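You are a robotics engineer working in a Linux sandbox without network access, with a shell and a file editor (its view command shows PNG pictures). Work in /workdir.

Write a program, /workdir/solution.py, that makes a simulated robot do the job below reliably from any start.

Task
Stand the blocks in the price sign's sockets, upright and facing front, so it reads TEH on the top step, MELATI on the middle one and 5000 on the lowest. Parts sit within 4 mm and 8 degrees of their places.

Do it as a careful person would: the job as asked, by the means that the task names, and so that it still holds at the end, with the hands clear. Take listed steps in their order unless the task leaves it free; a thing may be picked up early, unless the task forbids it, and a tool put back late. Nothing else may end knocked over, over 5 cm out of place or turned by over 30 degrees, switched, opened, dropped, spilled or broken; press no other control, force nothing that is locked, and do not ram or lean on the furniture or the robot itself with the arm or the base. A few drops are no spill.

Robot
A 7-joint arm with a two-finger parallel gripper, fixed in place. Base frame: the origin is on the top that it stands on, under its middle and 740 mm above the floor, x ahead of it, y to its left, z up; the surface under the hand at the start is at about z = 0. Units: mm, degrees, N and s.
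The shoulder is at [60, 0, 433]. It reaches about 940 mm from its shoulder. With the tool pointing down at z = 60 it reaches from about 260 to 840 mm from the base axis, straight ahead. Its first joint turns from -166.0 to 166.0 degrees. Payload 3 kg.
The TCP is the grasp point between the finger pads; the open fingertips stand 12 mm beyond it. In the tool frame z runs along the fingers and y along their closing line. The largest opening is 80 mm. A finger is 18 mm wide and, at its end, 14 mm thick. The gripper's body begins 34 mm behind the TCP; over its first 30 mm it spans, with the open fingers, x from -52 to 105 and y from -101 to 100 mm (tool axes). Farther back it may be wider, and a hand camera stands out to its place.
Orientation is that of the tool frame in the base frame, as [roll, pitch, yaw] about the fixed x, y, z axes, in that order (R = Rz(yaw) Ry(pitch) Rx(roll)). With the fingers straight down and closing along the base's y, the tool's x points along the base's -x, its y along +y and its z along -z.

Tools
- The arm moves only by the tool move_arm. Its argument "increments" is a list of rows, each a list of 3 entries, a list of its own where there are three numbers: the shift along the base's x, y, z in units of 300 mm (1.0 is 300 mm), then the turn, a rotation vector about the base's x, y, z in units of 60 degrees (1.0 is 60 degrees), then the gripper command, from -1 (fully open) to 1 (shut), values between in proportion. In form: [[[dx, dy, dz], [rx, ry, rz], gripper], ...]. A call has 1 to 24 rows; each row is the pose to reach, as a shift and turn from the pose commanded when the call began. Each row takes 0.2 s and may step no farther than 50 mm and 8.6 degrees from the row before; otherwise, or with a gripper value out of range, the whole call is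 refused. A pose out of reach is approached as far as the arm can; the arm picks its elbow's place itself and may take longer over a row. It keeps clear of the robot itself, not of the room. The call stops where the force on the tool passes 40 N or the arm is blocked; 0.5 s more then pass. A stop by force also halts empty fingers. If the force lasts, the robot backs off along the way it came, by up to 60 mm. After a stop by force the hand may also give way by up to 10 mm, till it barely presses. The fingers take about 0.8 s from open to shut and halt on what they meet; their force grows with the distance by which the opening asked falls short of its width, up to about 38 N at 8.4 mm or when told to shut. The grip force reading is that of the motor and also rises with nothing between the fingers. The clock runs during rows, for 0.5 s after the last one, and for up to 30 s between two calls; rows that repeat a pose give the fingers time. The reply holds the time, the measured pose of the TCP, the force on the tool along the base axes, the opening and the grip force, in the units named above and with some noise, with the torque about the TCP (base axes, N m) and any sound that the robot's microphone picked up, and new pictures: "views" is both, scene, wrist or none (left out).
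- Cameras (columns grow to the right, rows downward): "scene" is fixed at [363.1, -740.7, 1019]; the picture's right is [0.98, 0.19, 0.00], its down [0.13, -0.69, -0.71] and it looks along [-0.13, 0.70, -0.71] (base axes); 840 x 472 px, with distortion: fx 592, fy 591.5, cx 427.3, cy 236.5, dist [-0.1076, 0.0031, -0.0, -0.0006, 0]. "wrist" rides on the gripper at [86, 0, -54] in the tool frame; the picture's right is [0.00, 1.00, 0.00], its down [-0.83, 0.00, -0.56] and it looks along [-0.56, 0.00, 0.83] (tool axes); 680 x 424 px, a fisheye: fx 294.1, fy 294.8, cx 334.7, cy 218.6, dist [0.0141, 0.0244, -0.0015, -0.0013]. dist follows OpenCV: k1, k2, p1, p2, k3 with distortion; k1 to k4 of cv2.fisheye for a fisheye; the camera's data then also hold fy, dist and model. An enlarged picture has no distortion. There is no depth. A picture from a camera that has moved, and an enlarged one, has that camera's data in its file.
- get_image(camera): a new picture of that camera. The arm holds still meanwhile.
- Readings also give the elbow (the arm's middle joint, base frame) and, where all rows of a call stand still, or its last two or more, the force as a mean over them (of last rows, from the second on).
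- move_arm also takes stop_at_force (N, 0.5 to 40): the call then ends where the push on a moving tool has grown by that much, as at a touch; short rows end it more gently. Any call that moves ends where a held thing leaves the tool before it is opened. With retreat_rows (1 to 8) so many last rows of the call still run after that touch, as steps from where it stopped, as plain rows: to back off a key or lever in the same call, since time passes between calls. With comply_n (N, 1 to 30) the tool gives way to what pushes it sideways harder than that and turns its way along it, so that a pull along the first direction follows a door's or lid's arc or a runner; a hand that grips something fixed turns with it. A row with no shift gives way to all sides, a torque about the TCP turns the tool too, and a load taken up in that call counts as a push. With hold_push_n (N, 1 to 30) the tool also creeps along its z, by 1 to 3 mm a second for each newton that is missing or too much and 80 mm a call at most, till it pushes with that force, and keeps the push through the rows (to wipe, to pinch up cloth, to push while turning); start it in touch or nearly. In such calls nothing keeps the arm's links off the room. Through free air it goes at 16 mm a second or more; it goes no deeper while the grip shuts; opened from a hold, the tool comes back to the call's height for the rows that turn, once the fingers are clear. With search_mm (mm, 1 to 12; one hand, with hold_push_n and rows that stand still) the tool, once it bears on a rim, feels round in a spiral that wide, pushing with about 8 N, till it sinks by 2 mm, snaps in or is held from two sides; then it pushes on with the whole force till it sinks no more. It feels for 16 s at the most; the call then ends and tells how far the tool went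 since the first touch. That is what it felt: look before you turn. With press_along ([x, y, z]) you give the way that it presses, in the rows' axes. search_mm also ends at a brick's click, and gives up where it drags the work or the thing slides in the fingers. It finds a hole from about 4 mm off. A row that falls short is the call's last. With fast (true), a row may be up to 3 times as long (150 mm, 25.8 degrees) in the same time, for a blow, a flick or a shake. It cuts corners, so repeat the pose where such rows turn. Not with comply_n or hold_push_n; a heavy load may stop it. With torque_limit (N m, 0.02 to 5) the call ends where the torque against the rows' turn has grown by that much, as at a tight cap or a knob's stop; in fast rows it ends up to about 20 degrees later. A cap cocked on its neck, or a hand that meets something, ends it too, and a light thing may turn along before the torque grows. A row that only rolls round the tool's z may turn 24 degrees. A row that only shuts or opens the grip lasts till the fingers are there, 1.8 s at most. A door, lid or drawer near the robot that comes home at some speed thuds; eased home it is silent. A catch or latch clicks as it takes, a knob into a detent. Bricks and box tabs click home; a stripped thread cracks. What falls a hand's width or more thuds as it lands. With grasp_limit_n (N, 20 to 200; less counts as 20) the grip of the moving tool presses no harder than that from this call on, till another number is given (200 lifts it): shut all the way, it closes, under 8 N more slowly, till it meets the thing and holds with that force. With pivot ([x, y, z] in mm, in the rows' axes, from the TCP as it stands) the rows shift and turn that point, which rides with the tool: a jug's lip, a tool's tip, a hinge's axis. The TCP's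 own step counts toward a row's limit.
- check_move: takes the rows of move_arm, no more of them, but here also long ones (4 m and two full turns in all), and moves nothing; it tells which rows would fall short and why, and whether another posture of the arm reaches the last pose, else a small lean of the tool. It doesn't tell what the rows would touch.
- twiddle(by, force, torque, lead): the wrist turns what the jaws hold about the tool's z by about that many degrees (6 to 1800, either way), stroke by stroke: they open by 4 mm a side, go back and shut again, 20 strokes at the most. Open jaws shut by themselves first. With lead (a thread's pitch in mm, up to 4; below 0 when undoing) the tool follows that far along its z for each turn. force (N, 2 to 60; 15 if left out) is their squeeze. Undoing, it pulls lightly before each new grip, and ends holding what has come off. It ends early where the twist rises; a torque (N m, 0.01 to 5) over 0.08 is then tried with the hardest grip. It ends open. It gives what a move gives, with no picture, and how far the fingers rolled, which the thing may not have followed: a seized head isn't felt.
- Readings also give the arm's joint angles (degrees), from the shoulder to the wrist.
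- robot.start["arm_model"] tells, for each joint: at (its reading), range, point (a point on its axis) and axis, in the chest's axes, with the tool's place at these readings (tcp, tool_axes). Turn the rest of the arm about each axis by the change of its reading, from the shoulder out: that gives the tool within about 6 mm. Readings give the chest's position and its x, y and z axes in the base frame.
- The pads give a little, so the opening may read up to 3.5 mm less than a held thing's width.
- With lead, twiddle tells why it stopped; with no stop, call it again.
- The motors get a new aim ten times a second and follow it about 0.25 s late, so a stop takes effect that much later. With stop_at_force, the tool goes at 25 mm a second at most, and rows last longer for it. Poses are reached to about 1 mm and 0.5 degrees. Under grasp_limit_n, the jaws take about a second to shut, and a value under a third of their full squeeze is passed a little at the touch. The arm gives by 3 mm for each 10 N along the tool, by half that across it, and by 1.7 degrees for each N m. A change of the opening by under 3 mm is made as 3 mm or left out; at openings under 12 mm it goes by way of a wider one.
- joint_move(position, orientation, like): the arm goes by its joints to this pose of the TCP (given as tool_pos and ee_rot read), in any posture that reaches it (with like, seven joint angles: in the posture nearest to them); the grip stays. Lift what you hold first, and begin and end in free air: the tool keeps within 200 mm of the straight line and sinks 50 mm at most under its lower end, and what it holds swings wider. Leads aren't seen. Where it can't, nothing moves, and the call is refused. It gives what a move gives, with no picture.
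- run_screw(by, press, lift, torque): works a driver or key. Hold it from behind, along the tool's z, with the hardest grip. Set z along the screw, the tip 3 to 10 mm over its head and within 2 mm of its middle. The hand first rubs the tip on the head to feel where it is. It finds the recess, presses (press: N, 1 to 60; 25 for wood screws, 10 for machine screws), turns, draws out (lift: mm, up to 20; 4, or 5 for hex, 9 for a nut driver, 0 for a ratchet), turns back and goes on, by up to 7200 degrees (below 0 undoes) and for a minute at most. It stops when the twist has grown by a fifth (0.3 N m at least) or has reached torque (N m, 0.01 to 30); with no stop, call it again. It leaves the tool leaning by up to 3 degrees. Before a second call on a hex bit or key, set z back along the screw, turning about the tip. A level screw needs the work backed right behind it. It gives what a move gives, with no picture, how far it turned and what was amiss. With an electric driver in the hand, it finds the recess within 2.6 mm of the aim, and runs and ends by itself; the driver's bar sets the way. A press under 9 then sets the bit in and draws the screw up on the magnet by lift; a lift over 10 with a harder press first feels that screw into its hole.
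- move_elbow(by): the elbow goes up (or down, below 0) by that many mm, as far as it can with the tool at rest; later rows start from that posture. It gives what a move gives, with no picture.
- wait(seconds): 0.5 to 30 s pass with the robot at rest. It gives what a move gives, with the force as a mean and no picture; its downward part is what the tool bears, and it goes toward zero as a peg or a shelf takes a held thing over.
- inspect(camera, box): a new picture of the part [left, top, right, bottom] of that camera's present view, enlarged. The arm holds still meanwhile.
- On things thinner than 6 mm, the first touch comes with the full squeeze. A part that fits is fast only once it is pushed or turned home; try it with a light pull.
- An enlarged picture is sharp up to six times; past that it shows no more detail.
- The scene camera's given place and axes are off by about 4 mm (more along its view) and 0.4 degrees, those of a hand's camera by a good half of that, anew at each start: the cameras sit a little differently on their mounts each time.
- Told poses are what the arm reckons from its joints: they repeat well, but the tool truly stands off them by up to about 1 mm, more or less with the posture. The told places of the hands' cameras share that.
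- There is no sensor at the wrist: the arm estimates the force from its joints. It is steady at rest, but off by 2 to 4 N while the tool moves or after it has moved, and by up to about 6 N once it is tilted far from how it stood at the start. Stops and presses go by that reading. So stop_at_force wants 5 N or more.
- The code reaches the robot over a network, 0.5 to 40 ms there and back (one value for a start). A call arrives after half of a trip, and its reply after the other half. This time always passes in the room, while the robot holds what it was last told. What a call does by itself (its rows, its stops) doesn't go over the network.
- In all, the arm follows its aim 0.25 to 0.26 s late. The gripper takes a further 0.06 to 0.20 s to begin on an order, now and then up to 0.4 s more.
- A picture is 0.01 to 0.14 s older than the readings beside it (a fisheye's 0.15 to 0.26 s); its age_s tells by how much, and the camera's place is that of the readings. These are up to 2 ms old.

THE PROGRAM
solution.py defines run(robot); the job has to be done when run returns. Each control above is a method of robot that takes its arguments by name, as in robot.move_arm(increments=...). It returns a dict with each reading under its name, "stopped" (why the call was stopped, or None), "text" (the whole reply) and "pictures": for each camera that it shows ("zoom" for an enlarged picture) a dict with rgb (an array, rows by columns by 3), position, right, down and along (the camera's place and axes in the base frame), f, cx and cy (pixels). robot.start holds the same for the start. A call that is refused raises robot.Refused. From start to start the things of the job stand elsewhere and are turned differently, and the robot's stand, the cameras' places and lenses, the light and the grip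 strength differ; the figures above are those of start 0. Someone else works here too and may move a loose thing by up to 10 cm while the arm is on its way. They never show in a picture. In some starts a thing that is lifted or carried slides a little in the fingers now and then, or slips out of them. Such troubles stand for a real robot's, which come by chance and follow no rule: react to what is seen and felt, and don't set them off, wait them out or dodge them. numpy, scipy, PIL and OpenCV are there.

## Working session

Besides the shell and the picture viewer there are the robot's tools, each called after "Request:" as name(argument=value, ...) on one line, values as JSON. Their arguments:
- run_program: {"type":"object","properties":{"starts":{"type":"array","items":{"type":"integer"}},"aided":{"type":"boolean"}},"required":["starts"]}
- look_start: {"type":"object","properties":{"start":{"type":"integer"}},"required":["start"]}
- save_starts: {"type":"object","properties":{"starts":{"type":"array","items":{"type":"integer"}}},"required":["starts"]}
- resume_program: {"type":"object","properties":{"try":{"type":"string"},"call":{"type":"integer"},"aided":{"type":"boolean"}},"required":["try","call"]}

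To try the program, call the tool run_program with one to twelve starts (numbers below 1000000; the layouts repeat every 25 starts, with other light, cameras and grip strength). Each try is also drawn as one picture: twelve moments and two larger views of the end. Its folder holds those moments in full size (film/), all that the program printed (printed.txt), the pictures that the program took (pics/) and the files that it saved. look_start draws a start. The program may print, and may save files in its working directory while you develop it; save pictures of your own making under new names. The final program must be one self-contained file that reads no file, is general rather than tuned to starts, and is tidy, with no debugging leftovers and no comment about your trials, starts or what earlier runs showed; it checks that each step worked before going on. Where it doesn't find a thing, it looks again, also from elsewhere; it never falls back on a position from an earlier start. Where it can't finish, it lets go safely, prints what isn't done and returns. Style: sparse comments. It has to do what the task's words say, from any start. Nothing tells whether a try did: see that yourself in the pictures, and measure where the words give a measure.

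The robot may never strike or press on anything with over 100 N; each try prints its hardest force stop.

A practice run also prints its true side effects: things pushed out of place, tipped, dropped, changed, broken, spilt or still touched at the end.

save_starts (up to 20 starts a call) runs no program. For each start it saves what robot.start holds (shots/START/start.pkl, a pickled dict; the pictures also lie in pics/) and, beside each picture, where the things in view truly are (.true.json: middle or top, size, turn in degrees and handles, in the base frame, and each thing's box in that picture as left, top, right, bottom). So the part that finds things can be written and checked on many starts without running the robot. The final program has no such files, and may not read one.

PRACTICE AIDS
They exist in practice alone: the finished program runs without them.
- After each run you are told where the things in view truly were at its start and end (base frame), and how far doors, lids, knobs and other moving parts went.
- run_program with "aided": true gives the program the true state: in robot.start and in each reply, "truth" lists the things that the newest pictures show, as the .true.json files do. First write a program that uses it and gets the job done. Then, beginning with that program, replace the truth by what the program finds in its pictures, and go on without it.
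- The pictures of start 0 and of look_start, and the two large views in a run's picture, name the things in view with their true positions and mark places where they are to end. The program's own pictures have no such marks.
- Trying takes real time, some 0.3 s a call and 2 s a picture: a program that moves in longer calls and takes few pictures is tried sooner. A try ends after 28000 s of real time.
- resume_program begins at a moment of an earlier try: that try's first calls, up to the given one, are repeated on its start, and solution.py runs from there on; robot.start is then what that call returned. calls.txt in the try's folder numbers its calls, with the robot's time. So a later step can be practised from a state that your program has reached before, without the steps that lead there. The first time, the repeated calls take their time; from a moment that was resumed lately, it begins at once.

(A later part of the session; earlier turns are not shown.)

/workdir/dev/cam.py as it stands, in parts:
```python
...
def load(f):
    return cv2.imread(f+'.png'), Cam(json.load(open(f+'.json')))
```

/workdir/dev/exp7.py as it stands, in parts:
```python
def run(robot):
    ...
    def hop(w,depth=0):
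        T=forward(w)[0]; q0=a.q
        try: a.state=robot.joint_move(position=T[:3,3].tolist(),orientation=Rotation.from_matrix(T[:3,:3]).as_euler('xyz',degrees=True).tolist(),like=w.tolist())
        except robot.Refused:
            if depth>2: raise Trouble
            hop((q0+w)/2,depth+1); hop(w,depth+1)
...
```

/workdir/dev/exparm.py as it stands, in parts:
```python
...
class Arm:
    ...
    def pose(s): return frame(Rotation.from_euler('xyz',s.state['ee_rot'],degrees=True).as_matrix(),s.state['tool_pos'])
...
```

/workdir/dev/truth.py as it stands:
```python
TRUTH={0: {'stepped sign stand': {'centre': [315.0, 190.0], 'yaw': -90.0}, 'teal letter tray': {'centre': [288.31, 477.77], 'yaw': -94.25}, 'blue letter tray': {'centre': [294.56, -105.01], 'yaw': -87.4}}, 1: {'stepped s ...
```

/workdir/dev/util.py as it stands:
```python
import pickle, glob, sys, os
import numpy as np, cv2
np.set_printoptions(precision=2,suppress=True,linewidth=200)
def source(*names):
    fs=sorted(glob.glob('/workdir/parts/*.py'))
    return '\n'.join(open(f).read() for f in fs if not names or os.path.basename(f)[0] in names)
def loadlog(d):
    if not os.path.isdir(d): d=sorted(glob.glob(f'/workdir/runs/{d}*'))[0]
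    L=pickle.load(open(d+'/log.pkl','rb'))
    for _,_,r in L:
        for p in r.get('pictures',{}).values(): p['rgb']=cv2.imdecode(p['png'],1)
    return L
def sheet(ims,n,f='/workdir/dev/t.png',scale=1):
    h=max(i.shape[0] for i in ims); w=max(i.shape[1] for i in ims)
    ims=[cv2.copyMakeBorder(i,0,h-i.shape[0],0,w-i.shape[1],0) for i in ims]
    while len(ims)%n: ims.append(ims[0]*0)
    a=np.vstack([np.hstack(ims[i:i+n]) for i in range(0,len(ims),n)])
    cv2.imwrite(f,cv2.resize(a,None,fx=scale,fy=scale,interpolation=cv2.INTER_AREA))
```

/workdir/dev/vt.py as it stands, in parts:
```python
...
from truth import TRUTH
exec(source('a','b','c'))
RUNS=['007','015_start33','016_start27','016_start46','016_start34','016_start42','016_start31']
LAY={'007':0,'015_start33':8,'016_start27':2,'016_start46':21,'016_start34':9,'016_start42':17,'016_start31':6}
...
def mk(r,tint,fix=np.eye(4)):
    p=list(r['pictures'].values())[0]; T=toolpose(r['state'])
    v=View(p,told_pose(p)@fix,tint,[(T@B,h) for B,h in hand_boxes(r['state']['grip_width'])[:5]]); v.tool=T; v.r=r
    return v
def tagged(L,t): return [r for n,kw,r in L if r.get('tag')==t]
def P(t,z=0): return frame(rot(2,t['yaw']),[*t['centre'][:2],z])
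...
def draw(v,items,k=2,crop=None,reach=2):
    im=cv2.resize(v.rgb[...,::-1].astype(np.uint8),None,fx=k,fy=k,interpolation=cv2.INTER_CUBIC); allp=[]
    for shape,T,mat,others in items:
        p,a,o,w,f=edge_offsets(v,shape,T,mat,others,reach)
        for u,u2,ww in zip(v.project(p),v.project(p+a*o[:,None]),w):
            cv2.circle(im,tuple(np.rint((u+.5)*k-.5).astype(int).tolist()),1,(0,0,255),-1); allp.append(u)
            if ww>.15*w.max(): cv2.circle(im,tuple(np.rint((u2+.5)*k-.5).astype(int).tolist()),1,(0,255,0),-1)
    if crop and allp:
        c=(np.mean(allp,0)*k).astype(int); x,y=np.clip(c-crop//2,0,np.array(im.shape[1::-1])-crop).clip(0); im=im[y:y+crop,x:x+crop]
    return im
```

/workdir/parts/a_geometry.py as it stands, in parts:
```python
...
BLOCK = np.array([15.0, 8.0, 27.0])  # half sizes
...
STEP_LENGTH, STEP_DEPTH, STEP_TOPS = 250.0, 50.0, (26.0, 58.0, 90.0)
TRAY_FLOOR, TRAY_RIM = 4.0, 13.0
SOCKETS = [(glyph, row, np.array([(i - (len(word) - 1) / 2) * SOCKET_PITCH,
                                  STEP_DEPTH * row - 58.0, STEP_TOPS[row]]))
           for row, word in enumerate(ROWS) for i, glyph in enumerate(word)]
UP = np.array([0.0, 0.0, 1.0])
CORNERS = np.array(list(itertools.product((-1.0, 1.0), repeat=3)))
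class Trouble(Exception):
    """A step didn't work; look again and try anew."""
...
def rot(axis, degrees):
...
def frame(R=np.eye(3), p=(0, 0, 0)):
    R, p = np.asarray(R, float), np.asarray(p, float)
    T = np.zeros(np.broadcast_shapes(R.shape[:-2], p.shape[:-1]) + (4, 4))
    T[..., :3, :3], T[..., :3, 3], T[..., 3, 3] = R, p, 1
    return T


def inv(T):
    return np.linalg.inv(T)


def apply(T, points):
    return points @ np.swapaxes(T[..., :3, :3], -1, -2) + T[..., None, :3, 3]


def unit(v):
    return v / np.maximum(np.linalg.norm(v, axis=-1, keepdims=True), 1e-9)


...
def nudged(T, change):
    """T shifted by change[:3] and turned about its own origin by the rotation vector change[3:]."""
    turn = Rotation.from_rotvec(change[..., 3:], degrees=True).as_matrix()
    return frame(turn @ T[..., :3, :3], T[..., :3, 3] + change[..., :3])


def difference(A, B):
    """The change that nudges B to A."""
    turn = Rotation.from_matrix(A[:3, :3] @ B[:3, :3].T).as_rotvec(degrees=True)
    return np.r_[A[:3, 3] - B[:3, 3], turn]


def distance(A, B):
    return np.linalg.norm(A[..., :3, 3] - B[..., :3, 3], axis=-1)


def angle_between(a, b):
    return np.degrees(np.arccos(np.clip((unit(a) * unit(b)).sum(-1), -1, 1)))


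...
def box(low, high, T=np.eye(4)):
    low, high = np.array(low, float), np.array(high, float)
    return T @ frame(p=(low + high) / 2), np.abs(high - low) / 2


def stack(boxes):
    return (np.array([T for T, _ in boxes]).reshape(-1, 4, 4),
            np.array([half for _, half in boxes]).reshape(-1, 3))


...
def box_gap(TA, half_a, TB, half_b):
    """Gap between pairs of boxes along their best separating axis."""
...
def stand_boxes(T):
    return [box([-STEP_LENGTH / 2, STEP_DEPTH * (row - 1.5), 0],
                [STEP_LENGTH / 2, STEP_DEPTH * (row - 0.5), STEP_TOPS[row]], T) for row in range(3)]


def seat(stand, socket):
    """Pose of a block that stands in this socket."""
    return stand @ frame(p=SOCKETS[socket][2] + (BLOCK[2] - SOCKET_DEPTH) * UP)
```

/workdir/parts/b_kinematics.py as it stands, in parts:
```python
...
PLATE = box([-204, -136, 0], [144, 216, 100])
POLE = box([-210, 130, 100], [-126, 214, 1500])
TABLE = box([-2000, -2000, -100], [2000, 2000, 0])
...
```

View /workdir/dev/t.png

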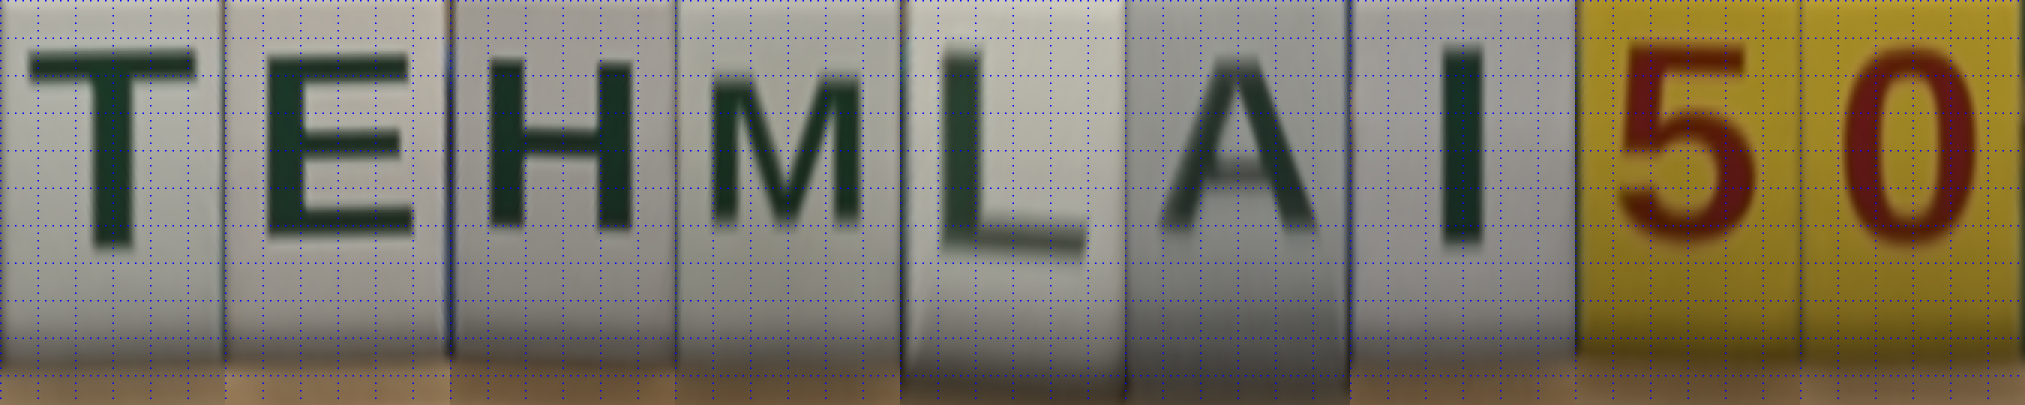

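```bash
cd /workdir; cat > parts/c_vision.py <<'E'

# ---------------------------------------------------------------- pictures

# Materials by log(R/G) and log(B/G), counted from the table's own values, and their spread.
MATERIALS = {"table": (0.0, 0.0, 0.06), "white": (-0.09, 0.12, 0.07), "yellow": (0.1, -0.85, 0.2),
             "stand": (0.19, -0.13, 0.07), "teal": (-0.78, 0.19, 0.15), "blue": (-0.46, 0.52, 0.13),
             "cloth": (-0.58, -0.11, 0.1)}
TABLE_TINT = np.array([0.12, -0.2])


def chroma(rgb):
    smooth = cv2.GaussianBlur(rgb.astype(np.float32), (0, 0), 0.9) + 4
    return np.log(smooth[..., [0, 2]] / smooth[..., 1:2])


def table_tint(pictures):
    """The most common tint near that of light wood: it gives the camera's colour cast."""
    tints = np.vstack([chroma(picture["rgb"])[::4, ::4].reshape(-1, 2) for picture in pictures])
    tint = TABLE_TINT
    for radius in (0.13, 0.1, 0.07, 0.05, 0.05):
        near = np.linalg.norm(tints - tint, axis=1) < radius
        tint = np.median(tints[near], axis=0) if near.any() else tint
    return tint


def told_pose(picture):
    axes = np.array([picture["right"], picture["down"], picture["along"]]).T
    return frame(Rotation.from_matrix(axes).as_matrix(), picture["position"])


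def disc(radius):
    return cv2.getStructuringElement(cv2.MORPH_ELLIPSE, (2 * int(radius) + 1,) * 2)


def largest_patch(mask):
    count, labels, stats, _ = cv2.connectedComponentsWithStats(mask.astype(np.uint8))
    return labels == (1 + stats[1:, cv2.CC_STAT_AREA].argmax() if count > 1 else -1)


def sample(image, pixels):
    pixels = pixels.astype(np.float32)
    return cv2.remap(image, pixels[..., 0], pixels[..., 1], cv2.INTER_LINEAR, borderMode=cv2.BORDER_REPLICATE)


def hidden(points, eye, boxes, margin=0.0):
    """Whether one of the boxes stands between each point and the eye."""
    blocked = np.zeros(points.shape[:-1], bool)
    for T, half in boxes:
        start = (eye - T[:3, 3]) @ T[:3, :3]
        way = (points - eye) @ T[:3, :3] + 1e-9
        a, b = (-half - margin - start) / way, (half + margin - start) / way
        blocked |= np.maximum(np.minimum(a, b).max(-1), 0) < np.minimum(np.maximum(a, b).min(-1), 1)
    return blocked


class View:
    """A picture of the hand camera, with its geometry and the material of each pixel."""

    def __init__(self, picture, pose, tint, hand):
        self.pose, self.hand = pose, hand
        self.f = np.array([picture["f"], picture.get("fy", picture["f"])])
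        self.centre = np.array([picture["cx"], picture["cy"]])
        self.lens = np.r_[picture["dist"][::-1], 1] if picture.get("model") == "fisheye" else None
        self.rgb = picture["rgb"].astype(np.float32)
        self.shade = np.log(cv2.GaussianBlur(self.rgb.sum(-1), (0, 0), 0.7) + 30)
        tints = chroma(self.rgb) - tint
        self.offness = {name: (np.hypot(tints[..., 0] - a, tints[..., 1] - b) / spread).astype(np.float32)
                        for name, (a, b, spread) in MATERIALS.items()}
        self.best = np.minimum(np.min(list(self.offness.values()), axis=0), 2.5)
        self.valid = cv2.erode((self.rgb.max(-1) > 8).astype(np.uint8), disc(2)) & ~self.cover(hand, 2)

    @property
    def eye(self):
        return self.pose[:3, 3]

    def project(self, points):
        p = (points - self.eye) @ self.pose[:3, :3]
        if self.lens is None:
            return p[..., :2] / np.maximum(p[..., 2:], 1.0) * self.f + self.centre
        radius = np.hypot(p[..., :1], p[..., 1:2]) + 1e-9
        angle = np.minimum(np.arctan2(radius, p[..., 2:]), 1.45)
        return p[..., :2] * (angle * np.polyval(self.lens, angle ** 2) / radius) * self.f + self.centre

    def rays(self, pixels):
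        p = (pixels - self.centre) / self.f
        if self.lens is not None:
            angles = np.linspace(0, 1.45, 300)
            radius = np.linalg.norm(p, axis=-1, keepdims=True)
            p = unit(p) * np.tan(np.interp(radius, angles * np.polyval(self.lens, angles ** 2), angles))
        return unit(np.concatenate([p, np.ones_like(p[..., :1])], -1) @ self.pose[:3, :3].T)

    def at_height(self, pixels, z):
        rays = self.rays(pixels)
        return self.eye + rays * ((z - self.eye[2]) / np.minimum(rays[..., 2], -0.05))[..., None]

    def read(self, image, points):
        """The image's values where these points show; 0 outside."""
        pixels = np.rint(self.project(points)).astype(int)
        inside = np.clip(pixels, 0, np.array(image.shape[1::-1]) - 1)
        values = image[inside[..., 1], inside[..., 0]]
        values[(inside != pixels).any(-1)] = 0
        return values

    def mask(self, material):
        return (self.offness[material] <= self.best) & self.valid

    def likeness(self, material):
        return np.exp((self.best ** 2 - np.maximum(self.offness[material], self.best) ** 2) / 4)

    def cover(self, boxes, margin):
        """Mask of the pixels that these boxes take up."""
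        height, width = self.rgb.shape[:2]
        grid = np.stack(np.meshgrid(np.linspace(1, width - 2, width // 3), np.linspace(1, height - 2, height // 3)), -1)
        covered = hidden(self.eye + 2000 * self.rays(grid), self.eye, boxes, margin)
        return cv2.resize(covered.astype(np.uint8), (width, height))


# ---------------------------------------------------------------- fitting shapes to pictures

class Shape:
    """Points along the convex edges of a prism, with the normals of the two faces that meet there."""

    def __init__(self, profile, length, spacing, rounding, solids):
        self.rounding, self.solids, self.stride = rounding, solids, 3
        corners = np.array([[0, y, z] for y, z in profile], float)
        sides = np.roll(corners, -1, 0) - corners
        x = np.array([1.0, 0, 0])
        normals = unit(np.cross(sides, x))
        edges = [(corner + end * length / 2 * x, side, normal, end * x)
                 for corner, side, normal in zip(corners, sides, normals) for end in (-1, 1)]
        edges += [(corner - length / 2 * x, length * x, before, normal)
                  for corner, before, normal in zip(corners, np.roll(normals, 1, 0), normals)
                  if np.cross(before, normal)[0] > 0]
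        samples = []
        for start, way, first, second in edges:
            count = 3 * max(1, round(np.linalg.norm(way) / spacing / 3))
            samples += [(start + (i + 0.7) / (count + 0.4) * way, unit(way), first, second) for i in range(count)]
        self.samples = np.array(samples).transpose(1, 0, 2)

    def outline(self, T, eye, coarse=False):
        """Edge points, their outward directions across the line of sight, and how many faces show at each."""
        points, tangents, first, second = self.samples[:, 1::3] if coarse else self.samples
        rays = unit(apply(inv(T), eye[None]) - points)
        faces = ((rays * first).sum(-1) > 0.03).astype(int) + ((rays * second).sum(-1) > 0.03)
        bulge = first + second
        across = unit(np.cross(tangents, rays))
        across *= np.sign((across * bulge).sum(-1, keepdims=True) + 1e-9)
        points = points + self.rounding * (np.where(faces[..., None] == 1, across, unit(bulge)) - bulge)
        return apply(T, points), across @ np.swapaxes(T[..., :3, :3], -1, -2), faces


def slab(low, high, spacing, rounding):
    profile = [(low[1], low[2]), (high[1], low[2]), (high[1], high[2]), (low[1], high[2])]
    return Shape(profile, high[0] - low[0], spacing, rounding, [box(low, high)])


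STAIRS = [(-1.5 * STEP_DEPTH, 0), (1.5 * STEP_DEPTH, 0)] + [
    (STEP_DEPTH * (row - back), STEP_TOPS[row]) for row in (2, 1, 0) for back in (0.5, 1.5)]
STAND_SHAPE = Shape(STAIRS, STEP_LENGTH, 8, 0, stand_boxes(np.eye(4)))
TRAY_SHAPE = slab([*-TRAY, 0], [*TRAY, TRAY_RIM], 8, 0)
BLOCK_SHAPE = slab(-BLOCK, BLOCK, 3, 0.6)


def edge_offsets(view, shape, T, material, others, reach):
    """How far the picture's edges lie from those of the model: points, directions, offsets, weights."""
    points, across, faces = shape.outline(T, view.eye)
    keep = (faces > 0) & (view.read(view.valid, points) > 0) & ~hidden(points, view.eye, others, 0.7)
    keep &= ~hidden(points, view.eye, [(T @ part, half) for part, half in shape.solids], -1.0)
    points, across, faces = points[keep], across[keep], faces[keep]
    pixel = np.linalg.norm(points - view.eye, axis=1) / view.f[0]
    if not keep.any():
        return points, across, pixel, pixel
    step = np.maximum(reach, 2 * pixel) / 14
    ticks = np.arange(-20, 21)
    track = view.project(points[:, None] + (step[:, None] * ticks)[..., None] * across[:, None])
    colour = np.log(sample(view.rgb, track) + 12)
    slope = np.linalg.norm(colour[:, 8:-4] - colour[:, 4:-8], axis=-1)
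    likeness = np.exp(-sample(view.offness[material], track) ** 2 / 8)
    inner, outer = likeness[:, :-12], likeness[:, 12:]
    gate = np.where(faces[:, None] == 1, inner * np.clip(0.15 + 2.5 * (inner - outer), 0, 1), 0.5 * inner * outer)
    peaks = (slope >= np.roll(slope, 1, 1)) & (slope >= np.roll(slope, -1, 1))
    peaks[:, [0, -1]] = False
    merit = peaks * gate * np.sqrt(slope) * np.exp(-(ticks[6:-6] / 14) ** 2)
    i, k = np.arange(len(points)), np.clip(merit.argmax(1), 1, 27)
    before, at, after = slope[i, k - 1], slope[i, k], slope[i, k + 1]
    offset = (k - 14 + np.clip(0.5 * (after - before) / (2 * at - before - after + 1e-6), -1, 1)) * step
    return points, across, offset, np.minimum(merit[i, k] / 0.2, 1) ** 2 / (0.3 + pixel ** 2)


def fit(views, shape, T, material, others, spread, reaches=(4, 3, 2, 1.5, 1.2), mount=np.zeros(6)):
    """Moves T till the model's edges lie on those in the pictures. spread is how far it may move
    along and about its own axes; mount is the same for the camera's seat on the hand."""
    start, reseated = T, np.eye(4)
    prior = 1 / np.maximum(np.r_[spread, mount], 1e-4) ** 2
    for reach in reaches:
        rows, offsets, weights = [], [], []
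        for view in views:
            points, across, offset, weight = edge_offsets(view, shape, T, material, others, reach)
            rows.append(np.hstack([sign * part @ F[:3, :3] for sign, F in ((1, T), (-1, view.pose))
                                   for part in (across, np.radians(np.cross(points - F[:3, 3], across)))]))
            offsets.append(offset)
            weights.append(weight)
        J, offset, weight = np.vstack(rows), np.concatenate(offsets), np.concatenate(weights) / 4
        moved = np.r_[difference(inv(start) @ T, np.eye(4)), difference(reseated, np.eye(4))]
        change = np.zeros(12)
        for scale in (1, 0.5, 0.3, 0.25):
            w = weight / (1 + ((offset - J @ change) / (scale * reach)) ** 2) ** 2
            change = np.linalg.solve((J.T * w) @ J + np.diag(prior), (J.T * w) @ offset - prior * moved)
        T = T @ nudged(np.eye(4), change[:6])
        if mount.any():
            reseated = reseated @ nudged(np.eye(4), change[6:])
            for view in views:
                view.pose = view.pose @ nudged(np.eye(4), change[6:])
    return T


class Evidence:
    """Scores poses of a shape, from 0 to 1, by how much of their outline shows in the pictures."""

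    def __init__(self, views, shape, material, others=()):
        self.views, self.shape, self.others = views, shape, others
        self.layers = [np.dstack([view.valid, view.likeness(material), view.shade]) for view in views]

    def __call__(self, T, width):
        score, seen = 0, 0
        for view, layers in zip(self.views, self.layers):
            points, across, faces = self.shape.outline(T, view.eye, coarse=T.ndim > 2)
            span = np.linalg.norm(points[..., :1, :] - view.eye, axis=-1, keepdims=True)
            reach = np.maximum(width, 1.3 * span / view.f[0]) * across
            inner, outer = view.read(layers, points - reach), view.read(layers, points + reach)
            weight = inner[..., 0] * outer[..., 0] * np.array([0, 1, 0.4])[faces] * ~hidden(points, view.eye, self.others)
            step = np.abs(inner[..., 2] - outer[..., 2])
            rim = np.minimum(np.maximum(inner[..., 1] - outer[..., 1], 0) + 2 * step, 1)
            crease = outer[..., 1] * np.minimum(0.4 + 5 * step, 1)
            sharpness = np.minimum(view.f[0] / span[..., 0, 0], 2)
            score += sharpness * (weight * inner[..., 1] * np.where(faces == 1, rim, crease)).sum(-1)
            seen += sharpness * weight.sum(-1)
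        return score / (seen + 0.03 * points.shape[-2])


def anneal(score, poses, spread, width, rounds=6, count=300):
    """Random search about the best of these poses, with shrinking steps along their own axes."""
    random = np.random.default_rng(0)
    for scale in np.geomspace(1, 0.25, rounds):
        best = poses[np.argsort(-score(poses, width * scale))[:count // 15]]
        steps = random.normal(size=(count, 6)) * spread * scale * random.uniform(0.2, 1, (count, 1))
        poses = np.concatenate([best, best[random.integers(len(best), size=count)] @ nudged(np.eye(4), steps)])
    return poses[score(poses, width * scale).argmax()]


# ---------------------------------------------------------------- reading glyphs

GLYPH_MIDDLE = 7.0
STROKES = {"T": [[-9, 11, 9, 11], [0, 11, 0, -11]], "L": [[-7, 11, -7, -11, 8, -11]], "I": [[0, 11, 0, -11]],
           "E": [[8, 10, -7, 10, -7, -10, 8, -10], [-7, 0, 6, 0]], "A": [[-8, -9, 0, 9, 8, -9], [-5, -4, 5, -4]],
           "H": [[-7, 9, -7, -9], [7, 9, 7, -9], [-7, 0, 7, 0]], "M": [[-8, -8, -8, 8, -6, 8, 0, -8, 6, 8, 8, 8, 8, -8]],
           "5": [[6, 11, -5, 11, -6, 1, -2, 3, 3, 3, 7, -1, 7, -7, 3, -11, -3, -11, -7, -7]],
           "0": [[-2, 11, 2, 11, 6, 7, 7, 0, 6, -7, 2, -11, -2, -11, -6, -7, -7, 0, -6, 7, -2, 11]]}
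FLIPS = frame(np.array([np.eye(3), rot(1, 180), rot(2, 180), rot(0, 180)]))


def material_of(glyph):
    return "yellow" if glyph.isdigit() else "white"


def template(glyph):
    image = np.zeros((57, 49), np.float32)
    for stroke in STROKES[glyph]:
        cv2.polylines(image, [np.reshape(stroke, (-1, 2)).astype(np.int32) * [2, -2] + [24, 28]], False, 1.0, 7)
    return cv2.GaussianBlur(image, (0, 0), 1.5)


def read_front(view, T, material, others):
    """Match and glyph on the front of a block at T; None where the picture doesn't show it well."""
    x, z = np.meshgrid(np.linspace(-14, 14, 57), GLYPH_MIDDLE + np.linspace(17, -17, 69))
    points = apply(T, np.stack([x, np.full_like(x, -BLOCK[1]), z], -1))
    way, probes = view.eye - T[:3, 3], points[6:-6:4, 6:-6:4]
    detail = -unit(way) @ T[:3, 1] * view.f[0] / np.linalg.norm(way)
    shown = (view.read(view.valid, probes) > 0) & ~hidden(probes, view.eye, others)
    if -unit(way) @ T[:3, 1] < 0.3 or detail < 0.6 or shown.mean() < 0.9:
        return None
    ink = -np.log(sample(view.rgb, view.project(points))[..., 1] + 10)
    if ink[6:-6, 6:-6].std() < 0.1:
        return 0.0, None
    return max((cv2.matchTemplate(ink, template(glyph), cv2.TM_CCOEFF_NORMED).max(), glyph)
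               for glyph in STROKES if material_of(glyph) == material)
E
python3 - <<'E'
s=open('/workdir/parts/a_geometry.py').read()
s=s.replace("TRAY_FLOOR, TRAY_RIM = 4.0, 13.0\n","TRAY, TRAY_FLOOR, TRAY_RIM = np.array([120.0, 82.5]), 4.0, 13.0\n")
open('/workdir/parts/a_geometry.py','w').write(s)
s=open('/workdir/dev/vt.py').read()
s=s.replace("p,a,o,w,f=edge_offsets","p,a,o,w=edge_offsets")
open('/workdir/dev/vt.py','w').write(s)
E
cat > dev/v5.py <<'E'
from vt import *
FIX=pickle.load(open('fix.pkl','rb'))
R={}; SC=[]
for run in RUNS:
    L=loadlog(run); tint,fix,S=FIX[run]
    for n,rows in (('teal letter tray',('L0E ','5M0T')),('blue letter tray',(' TA0','HI E'))):
        if not tagged(L,n+'zoom'): continue
        v=mk(tagged(L,n+'zoom')[0],tint,fix); w=mk(tagged(L,n)[0],tint,fix)
        B=[(g,P(TRUTH[LAY[run]][n])@frame(p=[(i-1.5)*58,(j-.5)*85,31])) for j,ww in enumerate(rows) for i,g in enumerate(ww) if g!=' ']
        for g,T0 in B:
            mat=material_of(g); others=[(T,BLOCK) for _,T in B if T is not T0]
            T=fit([v,w],BLOCK_SHAPE,T0,mat,others,[4,4,4,2,2,5])
            SC.append([Evidence([u],BLOCK_SHAPE,mat,others)(T,1.2) for u in (v,w)])
            for nm,u in (('z',v),('w',w)):
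                x,z=np.meshgrid(np.linspace(-14, 14, 57), GLYPH_MIDDLE + np.linspace(17, -17, 69))
                a=read_front(u,T,mat,others); b=read_front(u,T@FLIPS[1],mat,others)
                if a:
                    ink=-np.log(sample(u.rgb,u.project(apply(T,np.stack([x,x*0-8,z],-1))))[...,1]+10)
                    second=max(cv2.matchTemplate(ink, template(k), cv2.TM_CCOEFF_NORMED).max() for k in STROKES if material_of(k)==mat and k!=g)
                    R.setdefault((g,nm),[]).append((a[0],a[1]==g,second,b[0] if b else 0,ink[6:-6,6:-6].std()))
for k in sorted(R): a=np.array(R[k],float); print(k,len(a),'min',a.min(0),'max',a.max(0))
SC=np.array(SC); print(np.percentile(SC,[0,5,10,25,50,100],axis=0))
E
cd dev; python3 v5.py
```

```text
('0', 'z') 8 min [0.9  1.   0.6  0.19 0.52] max [0.95 1.   0.64 0.4  0.64]
('5', 'z') 7 min [0.9  1.   0.56 0.14 0.45] max [0.93 1.   0.6  0.24 0.62]
('E', 'z') 5 min [0.88 1.   0.67 0.26 0.41] max [0.93 1.   0.71 0.4  0.52]
('H', 'z') 4 min [0.91 1.   0.61 0.51 0.43] max [0.94 1.   0.64 0.52 0.5 ]
('I', 'z') 7 min [0.92 1.   0.67 0.64 0.37] max [0.98 1.   0.7  0.68 0.43]
('L', 'z') 1 min [0.95 1.   0.6  0.5  0.42] max [0.95 1.   0.6  0.5  0.42]
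('M', 'z') 7 min [0.86 1.   0.57 0.28 0.39] max [0.88 1.   0.61 0.39 0.5 ]
('T', 'z') 7 min [0.93 1.   0.77 0.65 0.37] max [0.95 1.   0.84 0.69 0.48]
[[0.73 0.68]
 [0.75 0.74]
 [0.77 0.76]
 [0.8  0.8 ]
 [0.88 0.86]
 [0.96 0.94]]
```

```bash
cd /workdir; cat > parts/d_scene.py <<'E'


# ---------------------------------------------------------------- the things on the table

CELL = 5.0
GRID = np.stack(np.meshgrid(np.arange(-600, 1200, CELL), np.arange(-1000, 1100, CELL), [0.0]), -1)[:, :, 0]
STANCES = np.array([np.eye(3), rot(0, 90), rot(1, 90)])
SURE = 0.62  # least evidence for a thing


def plan_view(views, materials, z):
    """Of the pictures that show each cell of the level z, the share with one of these materials there."""
    seen = sum(view.read(view.valid, GRID + z * UP).astype(int) for view in views)
    hits = sum(view.read(view.mask(name), GRID + z * UP).astype(int) for view in views for name in materials)
    return hits / np.maximum(seen, 1)


def main_patch(cells, radius):
    return largest_patch(cv2.morphologyEx(cells.astype(np.uint8), cv2.MORPH_OPEN, disc(radius / CELL)))


def footprint(cells):
    """Frame, with x along the long side, and half sizes of the least rectangle round these cells."""
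    centre, size, yaw = cv2.minAreaRect(GRID[cells][:, :2].astype(np.float32))
    return frame(rot(2, yaw + 90 * (size[1] > size[0])), [*centre, 0]), np.sort(size)[::-1] / 2


def tray_boxes(T):
    x, y = TRAY
    return ([box([-x, -y, 0], [x, y, TRAY_FLOOR], T)]
            + [box([-x, side * y, 0], [x, side * (y - 4), TRAY_RIM], T) for side in (-1, 1)]
            + [box([side * x, -y, 0], [side * (x - 4), y, TRAY_RIM], T) for side in (-1, 1)]
            + [box([8 - x, rail - 2.5, 0], [x - 8, rail + 2.5, 12], T) for rail in (-54.5, -30.5, 30.5, 54.5)])


def find_on_table(views, shape, material):
    """Pose of a large thing that stands on the table, or None."""
    cells = main_patch(plan_view(views, [material], 10) > 0.5, 10)
    if cells.sum() * CELL ** 2 < 4000:
        return None
    random = np.random.default_rng(0)
    places = np.median(GRID[cells], axis=0) + random.normal(size=(900, 3)) * [22, 22, 0]
    rough = anneal(Evidence(views, shape, material), frame(rot(2, random.uniform(0, 360, 900)), places),
                   np.array([12, 12, 0, 0, 0, 6]), 14)
    return settle(views, shape, rough, material)


def settle(views, shape, T, material, others=()):
    """The better fit of a large thing's two ways round, or None if neither is sure."""
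    evidence = Evidence(views, shape, material, others)
    fits = [fit(views, shape, T @ frame(rot(2, turn)), material, others, [25, 25, 0, 0, 0, 10], (14, 9, 6, 4, 3))
            for turn in (0, 180)]
    best = max(fits, key=lambda pose: evidence(pose, 4))
    return best if evidence(best, 4) > 0.4 else None


class Block:
    def __init__(self, pose, material):
        self.pose, self.material = pose, material
        self.glyph, self.match = None, 0.0
        self.blank = False  # its back has been seen, so the glyph is on the pose's front, maybe upside down

    def read(self, view, others):
        for flip in FLIPS[:2] if self.blank or self.glyph else FLIPS:
            reading = read_front(view, self.pose @ flip, self.material, others)
            if reading and reading[0] > max(self.match, 0.76):
                self.pose, (self.match, self.glyph) = self.pose @ flip, reading
                return
            if reading and reading[1] is None and not (self.blank or self.glyph):
                self.pose, self.blank = self.pose @ flip @ FLIPS[2], True
                return


class Scene:
    """What lies where on the table, from pictures of the whole of it."""

    def __init__(self, views):
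        self.blocks = []
        self.stand = find_on_table(views, STAND_SHAPE, "stand")
        table = main_patch(plan_view(views, ["table", "stand", "teal", "blue"], 0) > 0.5, 25)
        if self.stand is None or not table.any():
            raise Trouble("the stand isn't in sight")
        self.table = cv2.convexHull(GRID[table][:, :2].astype(np.float32))
        self.bare = plan_view(views, ["table"], 0) > 0.5
        T, half = footprint(table)
        far = -np.sign(inv(T)[1, 3])
        self.fixtures = [PLATE, POLE, TABLE, box([-1500, far * half[1], 0], [1500, far * 1500, 1500], T)]
        for low, high in ((0, 70), (70, 140)):
            cells = main_patch((plan_view(views, ["cloth"], low + 10) > 0.7) & (self.inside(GRID) > 0), 15)
            if cells.any():
                T, half = footprint(cells)
                self.fixtures.append(box([*-half, low], [*half, high], T))
        self.trays = [T for name in ("teal", "blue") for T in [find_on_table(views, TRAY_SHAPE, name)] if T is not None]

    def inside(self, points):
        """How far these points lie within the table's outline."""
        corners = self.table[:, 0]
        sides = unit(np.roll(corners, -1, 0) - corners)
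        normals = sides[:, ::-1] * [-1, 1]
        return (points[..., :2] @ normals.T - (corners * normals).sum(1)).min(-1)

    def solids(self, without=None):
        return stand_boxes(self.stand) + [(block.pose, BLOCK) for block in self.blocks if block is not without]

    def obstacles(self, without=None):
        return self.fixtures + [part for T in self.trays for part in tray_boxes(T)] + self.solids(without)

    def ground(self, points):
        """Height of what would bear a block at these points."""
        height = np.zeros(points.shape[:-1])
        for T, half in [tray_boxes(T)[0] for T in self.trays] + stand_boxes(self.stand) + [PLATE]:
            over = (np.abs((points - T[:3, 3]) @ T[:3, :2]) < half[:2]).all(-1)
            height[over] = T[2, 3] + half[2]
        return height

    def socket_of(self, block):
        """The socket that this block stands in, whichever way round, or None."""
        for k in range(len(SOCKETS)):
            T = seat(self.stand, k)
            if distance(block.pose, T) < 3.5 and (np.abs(np.diag(block.pose[:3, :3].T @ T[:3, :3])) > 0.993).all():
                return k
        return None

    def is_set(self, block):
        k = self.socket_of(block)
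        return (k is not None and block.glyph == SOCKETS[k][0]
                and (np.diag(block.pose[:3, :3].T @ self.stand[:3, :3]) > 0).all())

    def strays(self, view):
        """Patches in a block's colour that no known block explains: width, pixel and material."""
        table = view.mask("table") > 0
        bright = view.shade > (np.median(view.shade[table]) - 0.25 if table.any() else 0)
        free = 1 - view.cover([(block.pose, BLOCK) for block in self.blocks] + [POLE, TRUNK], 2.5)
        found = []
        for material, mask in (("white", view.mask("white") & bright), ("yellow", view.mask("yellow"))):
            depth = cv2.distanceTransform(cv2.copyMakeBorder(mask & free, 1, 1, 1, 1, 0), cv2.DIST_L2, 5)[1:-1, 1:-1]
            pixels = np.argwhere((depth >= 2) & (depth == cv2.dilate(depth, disc(4))))[:, ::-1]
            points = view.at_height(pixels, 30)
            widths = 2 * depth[pixels[:, 1], pixels[:, 0]] * np.linalg.norm(points - view.eye, axis=1) / view.f[0]
            keep = (widths > 9) & (widths < 50) & (self.inside(points) > 20)
            found += [(width, pixel, material) for width, pixel in zip(widths[keep], pixels[keep])]
        return sorted(found, key=lambda stray: -stray[0])

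    def refit(self, block, views):
        """Fits a block to these pictures, and tells whether it is there."""
        others = self.solids(block)
        block.pose = fit(views, BLOCK_SHAPE, block.pose, block.material, others, [4, 4, 4, 4, 4, 4])
        block.score = Evidence(views, BLOCK_SHAPE, block.material, others)(block.pose, 1.3)
        return block.score > SURE

    def search(self, views, pixel, material):
        """The likeliest pose for a block that shows at this pixel of the first picture."""
        random, count = np.random.default_rng(len(self.blocks)), 1500
        tilts = Rotation.from_rotvec(random.normal(size=(count, 3)) * (random.random((count, 1)) < 0.25) * 0.4)
        R = tilts.as_matrix() @ rot(2, random.uniform(0, 180, count)) @ STANCES[random.integers(3, size=count)]
        half_height = np.abs(R[:, 2]) @ BLOCK
        ground = self.ground(views[0].at_height(pixel, random.uniform(0, 130, count))) + random.choice([0, 0, 0, 8], count)
        places = views[0].at_height(pixel, ground + half_height * random.uniform(0.8, 2, count))
        places = np.c_[places[:, :2] + random.normal(size=(count, 2)) * 5, ground + half_height]
        evidence = Evidence(views, BLOCK_SHAPE, material, stand_boxes(self.stand))

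        def score(T, width):
            corners = apply(T, CORNERS * (BLOCK - 2))
            clearance = (corners[..., 2] - self.ground(corners)).min(-1)
            astray = np.linalg.norm(np.cross(T[:, :3, 3] - views[0].eye, views[0].rays(pixel)), axis=-1)
            return evidence(T, width) - 0.005 * np.clip(np.abs(clearance - 6) - 5, 0, 20) - (astray > 30)

        return anneal(score, frame(R, places), np.array([3, 3, 3, 6, 6, 6]), 5)

    def add_blocks(self, views):
        """Finds the blocks that the first picture shows and that aren't known yet."""
        tried = []
        for k, (glyph, _, _) in enumerate(SOCKETS):
            T = seat(self.stand, k)
            if views[0].read(views[0].mask(material_of(glyph)), apply(T, BLOCK * [[0, 0, 1]]))[0]:
                self.admit(Block(T, material_of(glyph)), views)
        while len(tried) < 20:
            strays = [(pixel, material) for width, pixel, material in self.strays(views[0])
                      if all(angle_between(views[0].rays(pixel), ray) > 1.5 for ray in tried)]
            if not strays:
                break
            pixel, material = strays[0]
            tried.append(views[0].rays(pixel))
            self.admit(Block(self.search(views, pixel, material), material), views)

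    def admit(self, block, views):
        def overlaps():
            T, half = stack([(other.pose, BLOCK) for other in self.blocks] + [TABLE])
            return box_gap(T, half, np.broadcast_to(block.pose, T.shape), np.broadcast_to(BLOCK, half.shape)).min() < -4

        if not overlaps() and self.refit(block, views) and not overlaps():
            self.blocks.append(block)
E
sed -i 's/^POLE = \(.*\)$/POLE = \1\nTRUNK = box([-60, -90, 100], [150, 90, 500])/' parts/b_kinematics.py
sed -i "s/source('a','b','c')/source('a','b','c','d')/" dev/vt.py
cat > dev/v6.py <<'E'
from vt import *
FIX=pickle.load(open('fix.pkl','rb'))
ims=[]
for run in RUNS[1:]:
    L=loadlog(run); tint,fix,S=FIX[run]; th=TRUTH[LAY[run]]
    V=[mk(r,tint) for r in tagged(L,'survey')]
    t0=time.time(); sc=Scene(V); t1=time.time()
    print(run,'%.1fs'%(t1-t0),'stand',difference(sc.stand,S)[[0,1,5]],[round(Evidence(V,STAND_SHAPE,'stand')(fit(V,STAND_SHAPE,sc.stand@frame(rot(2,a)),'stand',[],[25,25,0,0,0,10],(14,9,6,4,3)),4),2) for a in(0,180)],
      'trays',[(difference(T,P(th[n]))[[0,1,5]],round(Evidence(V,TRAY_SHAPE,n[:4])(T,4),2)) for T,n in zip(sc.trays,('teal letter tray','blue letter tray'))])
    print('   fixtures',[(T[:3,3].round(),h.round()) for T,h in sc.fixtures[4:]],'wall',(inv(sc.fixtures[3][0])[1,3]),sc.fixtures[3][1][1],'strays',[len(sc.strays(v)) for v in V])
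    V=[mk(r,tint,fix) for r in tagged(L,'survey')]; sc.stand=S
    for n in ('teal letter tray','blue letter tray'):
        z=mk(tagged(L,n+'zoom')[0],tint,fix); w=mk(tagged(L,n)[0],tint,fix)
        t0=time.time(); sc.add_blocks([z,w]+V); sc.add_blocks([w,z]+V); 
        for b in sc.blocks: b.read(z,sc.solids(b))
        print('   ',n,'%.1fs'%(time.time()-t0),len(sc.blocks))
        if run in('016_start27','016_start46','016_start31'): ims.append(draw(w,[(BLOCK_SHAPE,b.pose,b.material,sc.solids(b)) for b in sc.blocks],1))
    print('   ',' '.join('%s:%.2f(z%.1f t%.0f)'%(b.glyph,b.score,b.pose[2,3],min(angle_between(b.pose[:3,2],UP),angle_between(b.pose[:3,2],-UP))) for b in sc.blocks), 'left',[len(sc.strays(v)) for v in V])
sheet(ims,3)
E
cd dev; python3 v6.py
```

```text
015_start33 1.6s stand [ 0.64 -1.67 -0.38] [np.float64(0.8), np.float64(0.53)] trays [(array([-698.46,  314.3 ,  158.49]), np.float64(0.51)), (array([ 1.28, -5.26, -0.17]), np.float64(0.76))]
   fixtures [(array([272., 855.,  35.]), array([115.,  98.,  35.])), (array([282., 794., 105.]), array([142.,  69.,  35.]))] wall 1231.25 551.25 strays [27, 26, 38]
    teal letter tray 6.2s 7
    blue letter tray 4.3s 13
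    None:0.88(z29.0 t1) None:0.94(z30.7 t0) None:0.91(z33.1 t1) M:0.92(z33.2 t4) 5:0.94(z31.7 t3) T:0.95(z33.4 t4) 0:0.90(z30.5 t3) I:0.92(z35.3 t4) None:0.79(z31.6 t1) None:0.90(z33.6 t0) None:0.89(z34.9 t0) None:0.91(z34.4 t3) None:0.87(z33.9 t3) left [0, 5, 0]
016_start27 1.4s stand [-1.26  1.24  0.28] [np.float64(0.82), np.float64(0.41)] trays [(array([-384.18, -402.61, -171.38]), np.float64(0.04))]
   fixtures [(array([852., 435.,  35.]), array([102.,  30.,  35.]))] wall 1231.7493274874898 553.3104400634766 strays [73, 31, 69]
    teal letter tray 11.1s 11
    blue letter tray 7.1s 13
    None:0.91(z31.1 t1) None:0.89(z32.2 t0) None:0.88(z31.2 t1) M:0.88(z31.9 t4) 5:0.90(z30.6 t4) T:0.91(z32.0 t3) 0:0.93(z30.4 t3) H:0.83(z31.9 t2) E:0.83(z33.8 t3) I:0.87(z37.9 t1) None:0.82(z31.3 t0) None:0.82(z30.3 t1) None:0.94(z32.7 t1) left [27, 1, 2]
016_start46 1.4s stand [-1.79  1.5  -0.15] [np.float64(0.83), np.float64(0.48)] trays [(array([   0.62,   -2.81, -179.77]), np.float64(0.62)), (array([-1.98, -4.43, -0.16]), np.float64(0.6))]
   fixtures [(array([ 905., -213.,   35.]), array([76., 43., 35.])), (array([ 810., -208.,  105.]), array([45., 28., 35.]))] wall -1227.4999694824219 552.5000305175781 strays [35, 8, 24]
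    teal letter tray 5.0s 8
    blue letter tray 2.9s 13
    None:0.93(z37.3 t3) M:0.95(z33.8 t5) T:0.89(z33.2 t5) 0:0.89(z31.1 t2) 5:0.91(z32.2 t5) E:0.91(z33.3 t2) 0:0.89(z33.0 t5) None:0.78(z34.8 t4) I:0.89(z37.6 t5) None:0.88(z29.6 t1) None:0.92(z30.9 t3) None:0.95(z34.4 t2) None:0.92(z33.1 t1) left [1, 1, 1]
016_start34 1.4s stand [-0.55 -0.24  0.16] [np.float64(0.77), np.float64(0.48)] trays [(array([-366.88, -355.8 , -148.25]), np.float64(0.03))]
   fixtures [] wall 1183.4339012612545 551.5534515380859 strays [28, 42, 38]
    teal letter tray 8.4s 11
    blue letter tray 1.3s 13
    None:0.92(z34.1 t1) None:0.90(z33.1 t0) 5:0.84(z32.5 t4) None:0.91(z34.2 t1) M:0.84(z31.5 t4) T:0.90(z32.2 t3) 0:0.90(z31.9 t3) None:0.79(z34.9 t1) None:0.80(z36.4 t3) None:0.72(z32.9 t2) None:0.81(z32.5 t7) None:0.85(z32.6 t2) None:0.87(z38.4 t3) left [0, 0, 0]
016_start42 1.4s stand [-0.97 -2.78 -0.78] [np.float64(0.78), np.float64(0.45)] trays [(array([-683.04,  293.33,  179.21]), np.float64(0.47)), (array([ 1.6 , -6.24, -0.36]), np.float64(0.73))]
   fixtures [(array([272., 858.,  35.]), array([112.,  98.,  35.])), (array([280., 789., 105.]), array([142.,  68.,  35.]))] wall 1229.9999084472656 550.0000305175781 strays [43, 31, 26]
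    teal letter tray 4.4s 8
    blue letter tray 14.9s 13
    None:0.86(z33.8 t1) None:0.90(z33.6 t1) None:0.90(z29.4 t0) M:0.86(z31.5 t3) T:0.90(z31.8 t3) 5:0.89(z30.1 t3) 0:0.90(z30.4 t3) H:0.85(z38.3 t1) None:0.79(z31.6 t1) None:0.89(z32.4 t1) None:0.90(z36.3 t3) E:0.92(z33.4 t4) I:0.91(z34.8 t4) left [0, 9, 1]
016_start31 1.4s stand [-2.4 -2.3 -0.3] [np.float64(0.8), np.float64(0.46)] trays [(array([-723.84,  352.15,  176.87]), np.float64(0.48)), (array([ 1.1 , -3.41,  0.63]), np.float64(0.73))]
   fixtures [(array([270., 755.,  35.]), array([119.,  92.,  35.])), (array([269., 727., 105.]), array([138.,  71.,  35.]))] wall 1231.2499694824219 551.2500305175781 strays [55, 32, 37]
    teal letter tray 3.8s 7
    blue letter tray 9.5s 13
    None:0.88(z34.1 t1) None:0.92(z33.5 t0) None:0.91(z29.9 t0) M:0.91(z32.4 t4) T:0.93(z31.8 t3) 5:0.92(z31.7 t3) 0:0.87(z30.5 t3) None:0.83(z30.5 t0) None:0.89(z33.7 t1) None:0.91(z35.1 t1) H:0.91(z33.1 t3) E:0.91(z34.0 t3) I:0.91(z35.2 t4) left [0, 2, 0]
```

```bash
cd /workdir; cat > dev/v7.py <<'E'
from vt import *
FIX=pickle.load(open('fix.pkl','rb'))
ims=[]
for run in ('016_start27','016_start42'):
    L=loadlog(run); tint,fix,S=FIX[run]; th=TRUTH[LAY[run]]
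    print([t for t in tagged(L,'survey')[0]['truth'] if 'tray' in t['name']])
    V=[mk(r,tint,fix) for r in tagged(L,'survey')]; sc=Scene(V); sc.stand=S
    for n in ('teal letter tray','blue letter tray'):
        z=mk(tagged(L,n+'zoom')[0],tint,fix); w=mk(tagged(L,n)[0],tint,fix)
        sc.add_blocks([z,w]+V)
        ims.append(draw(z,[(BLOCK_SHAPE,b.pose,b.material,sc.solids(b)) for b in sc.blocks]+[(TRAY_SHAPE,P(th[n]),n[:4],sc.solids())],1.5,reach=4))
sheet(ims,2)
E
cd dev; python3 v7.py
```

```text
[]
[{'name': 'blue letter tray', 'centre': [300.0, 13.0, 7.0], 'size': [240.0, 165.0, 13.0], 'yaw': -90.0, 'tilt': 0, 'foot_top_z': [0.0, 13.0]}]
```

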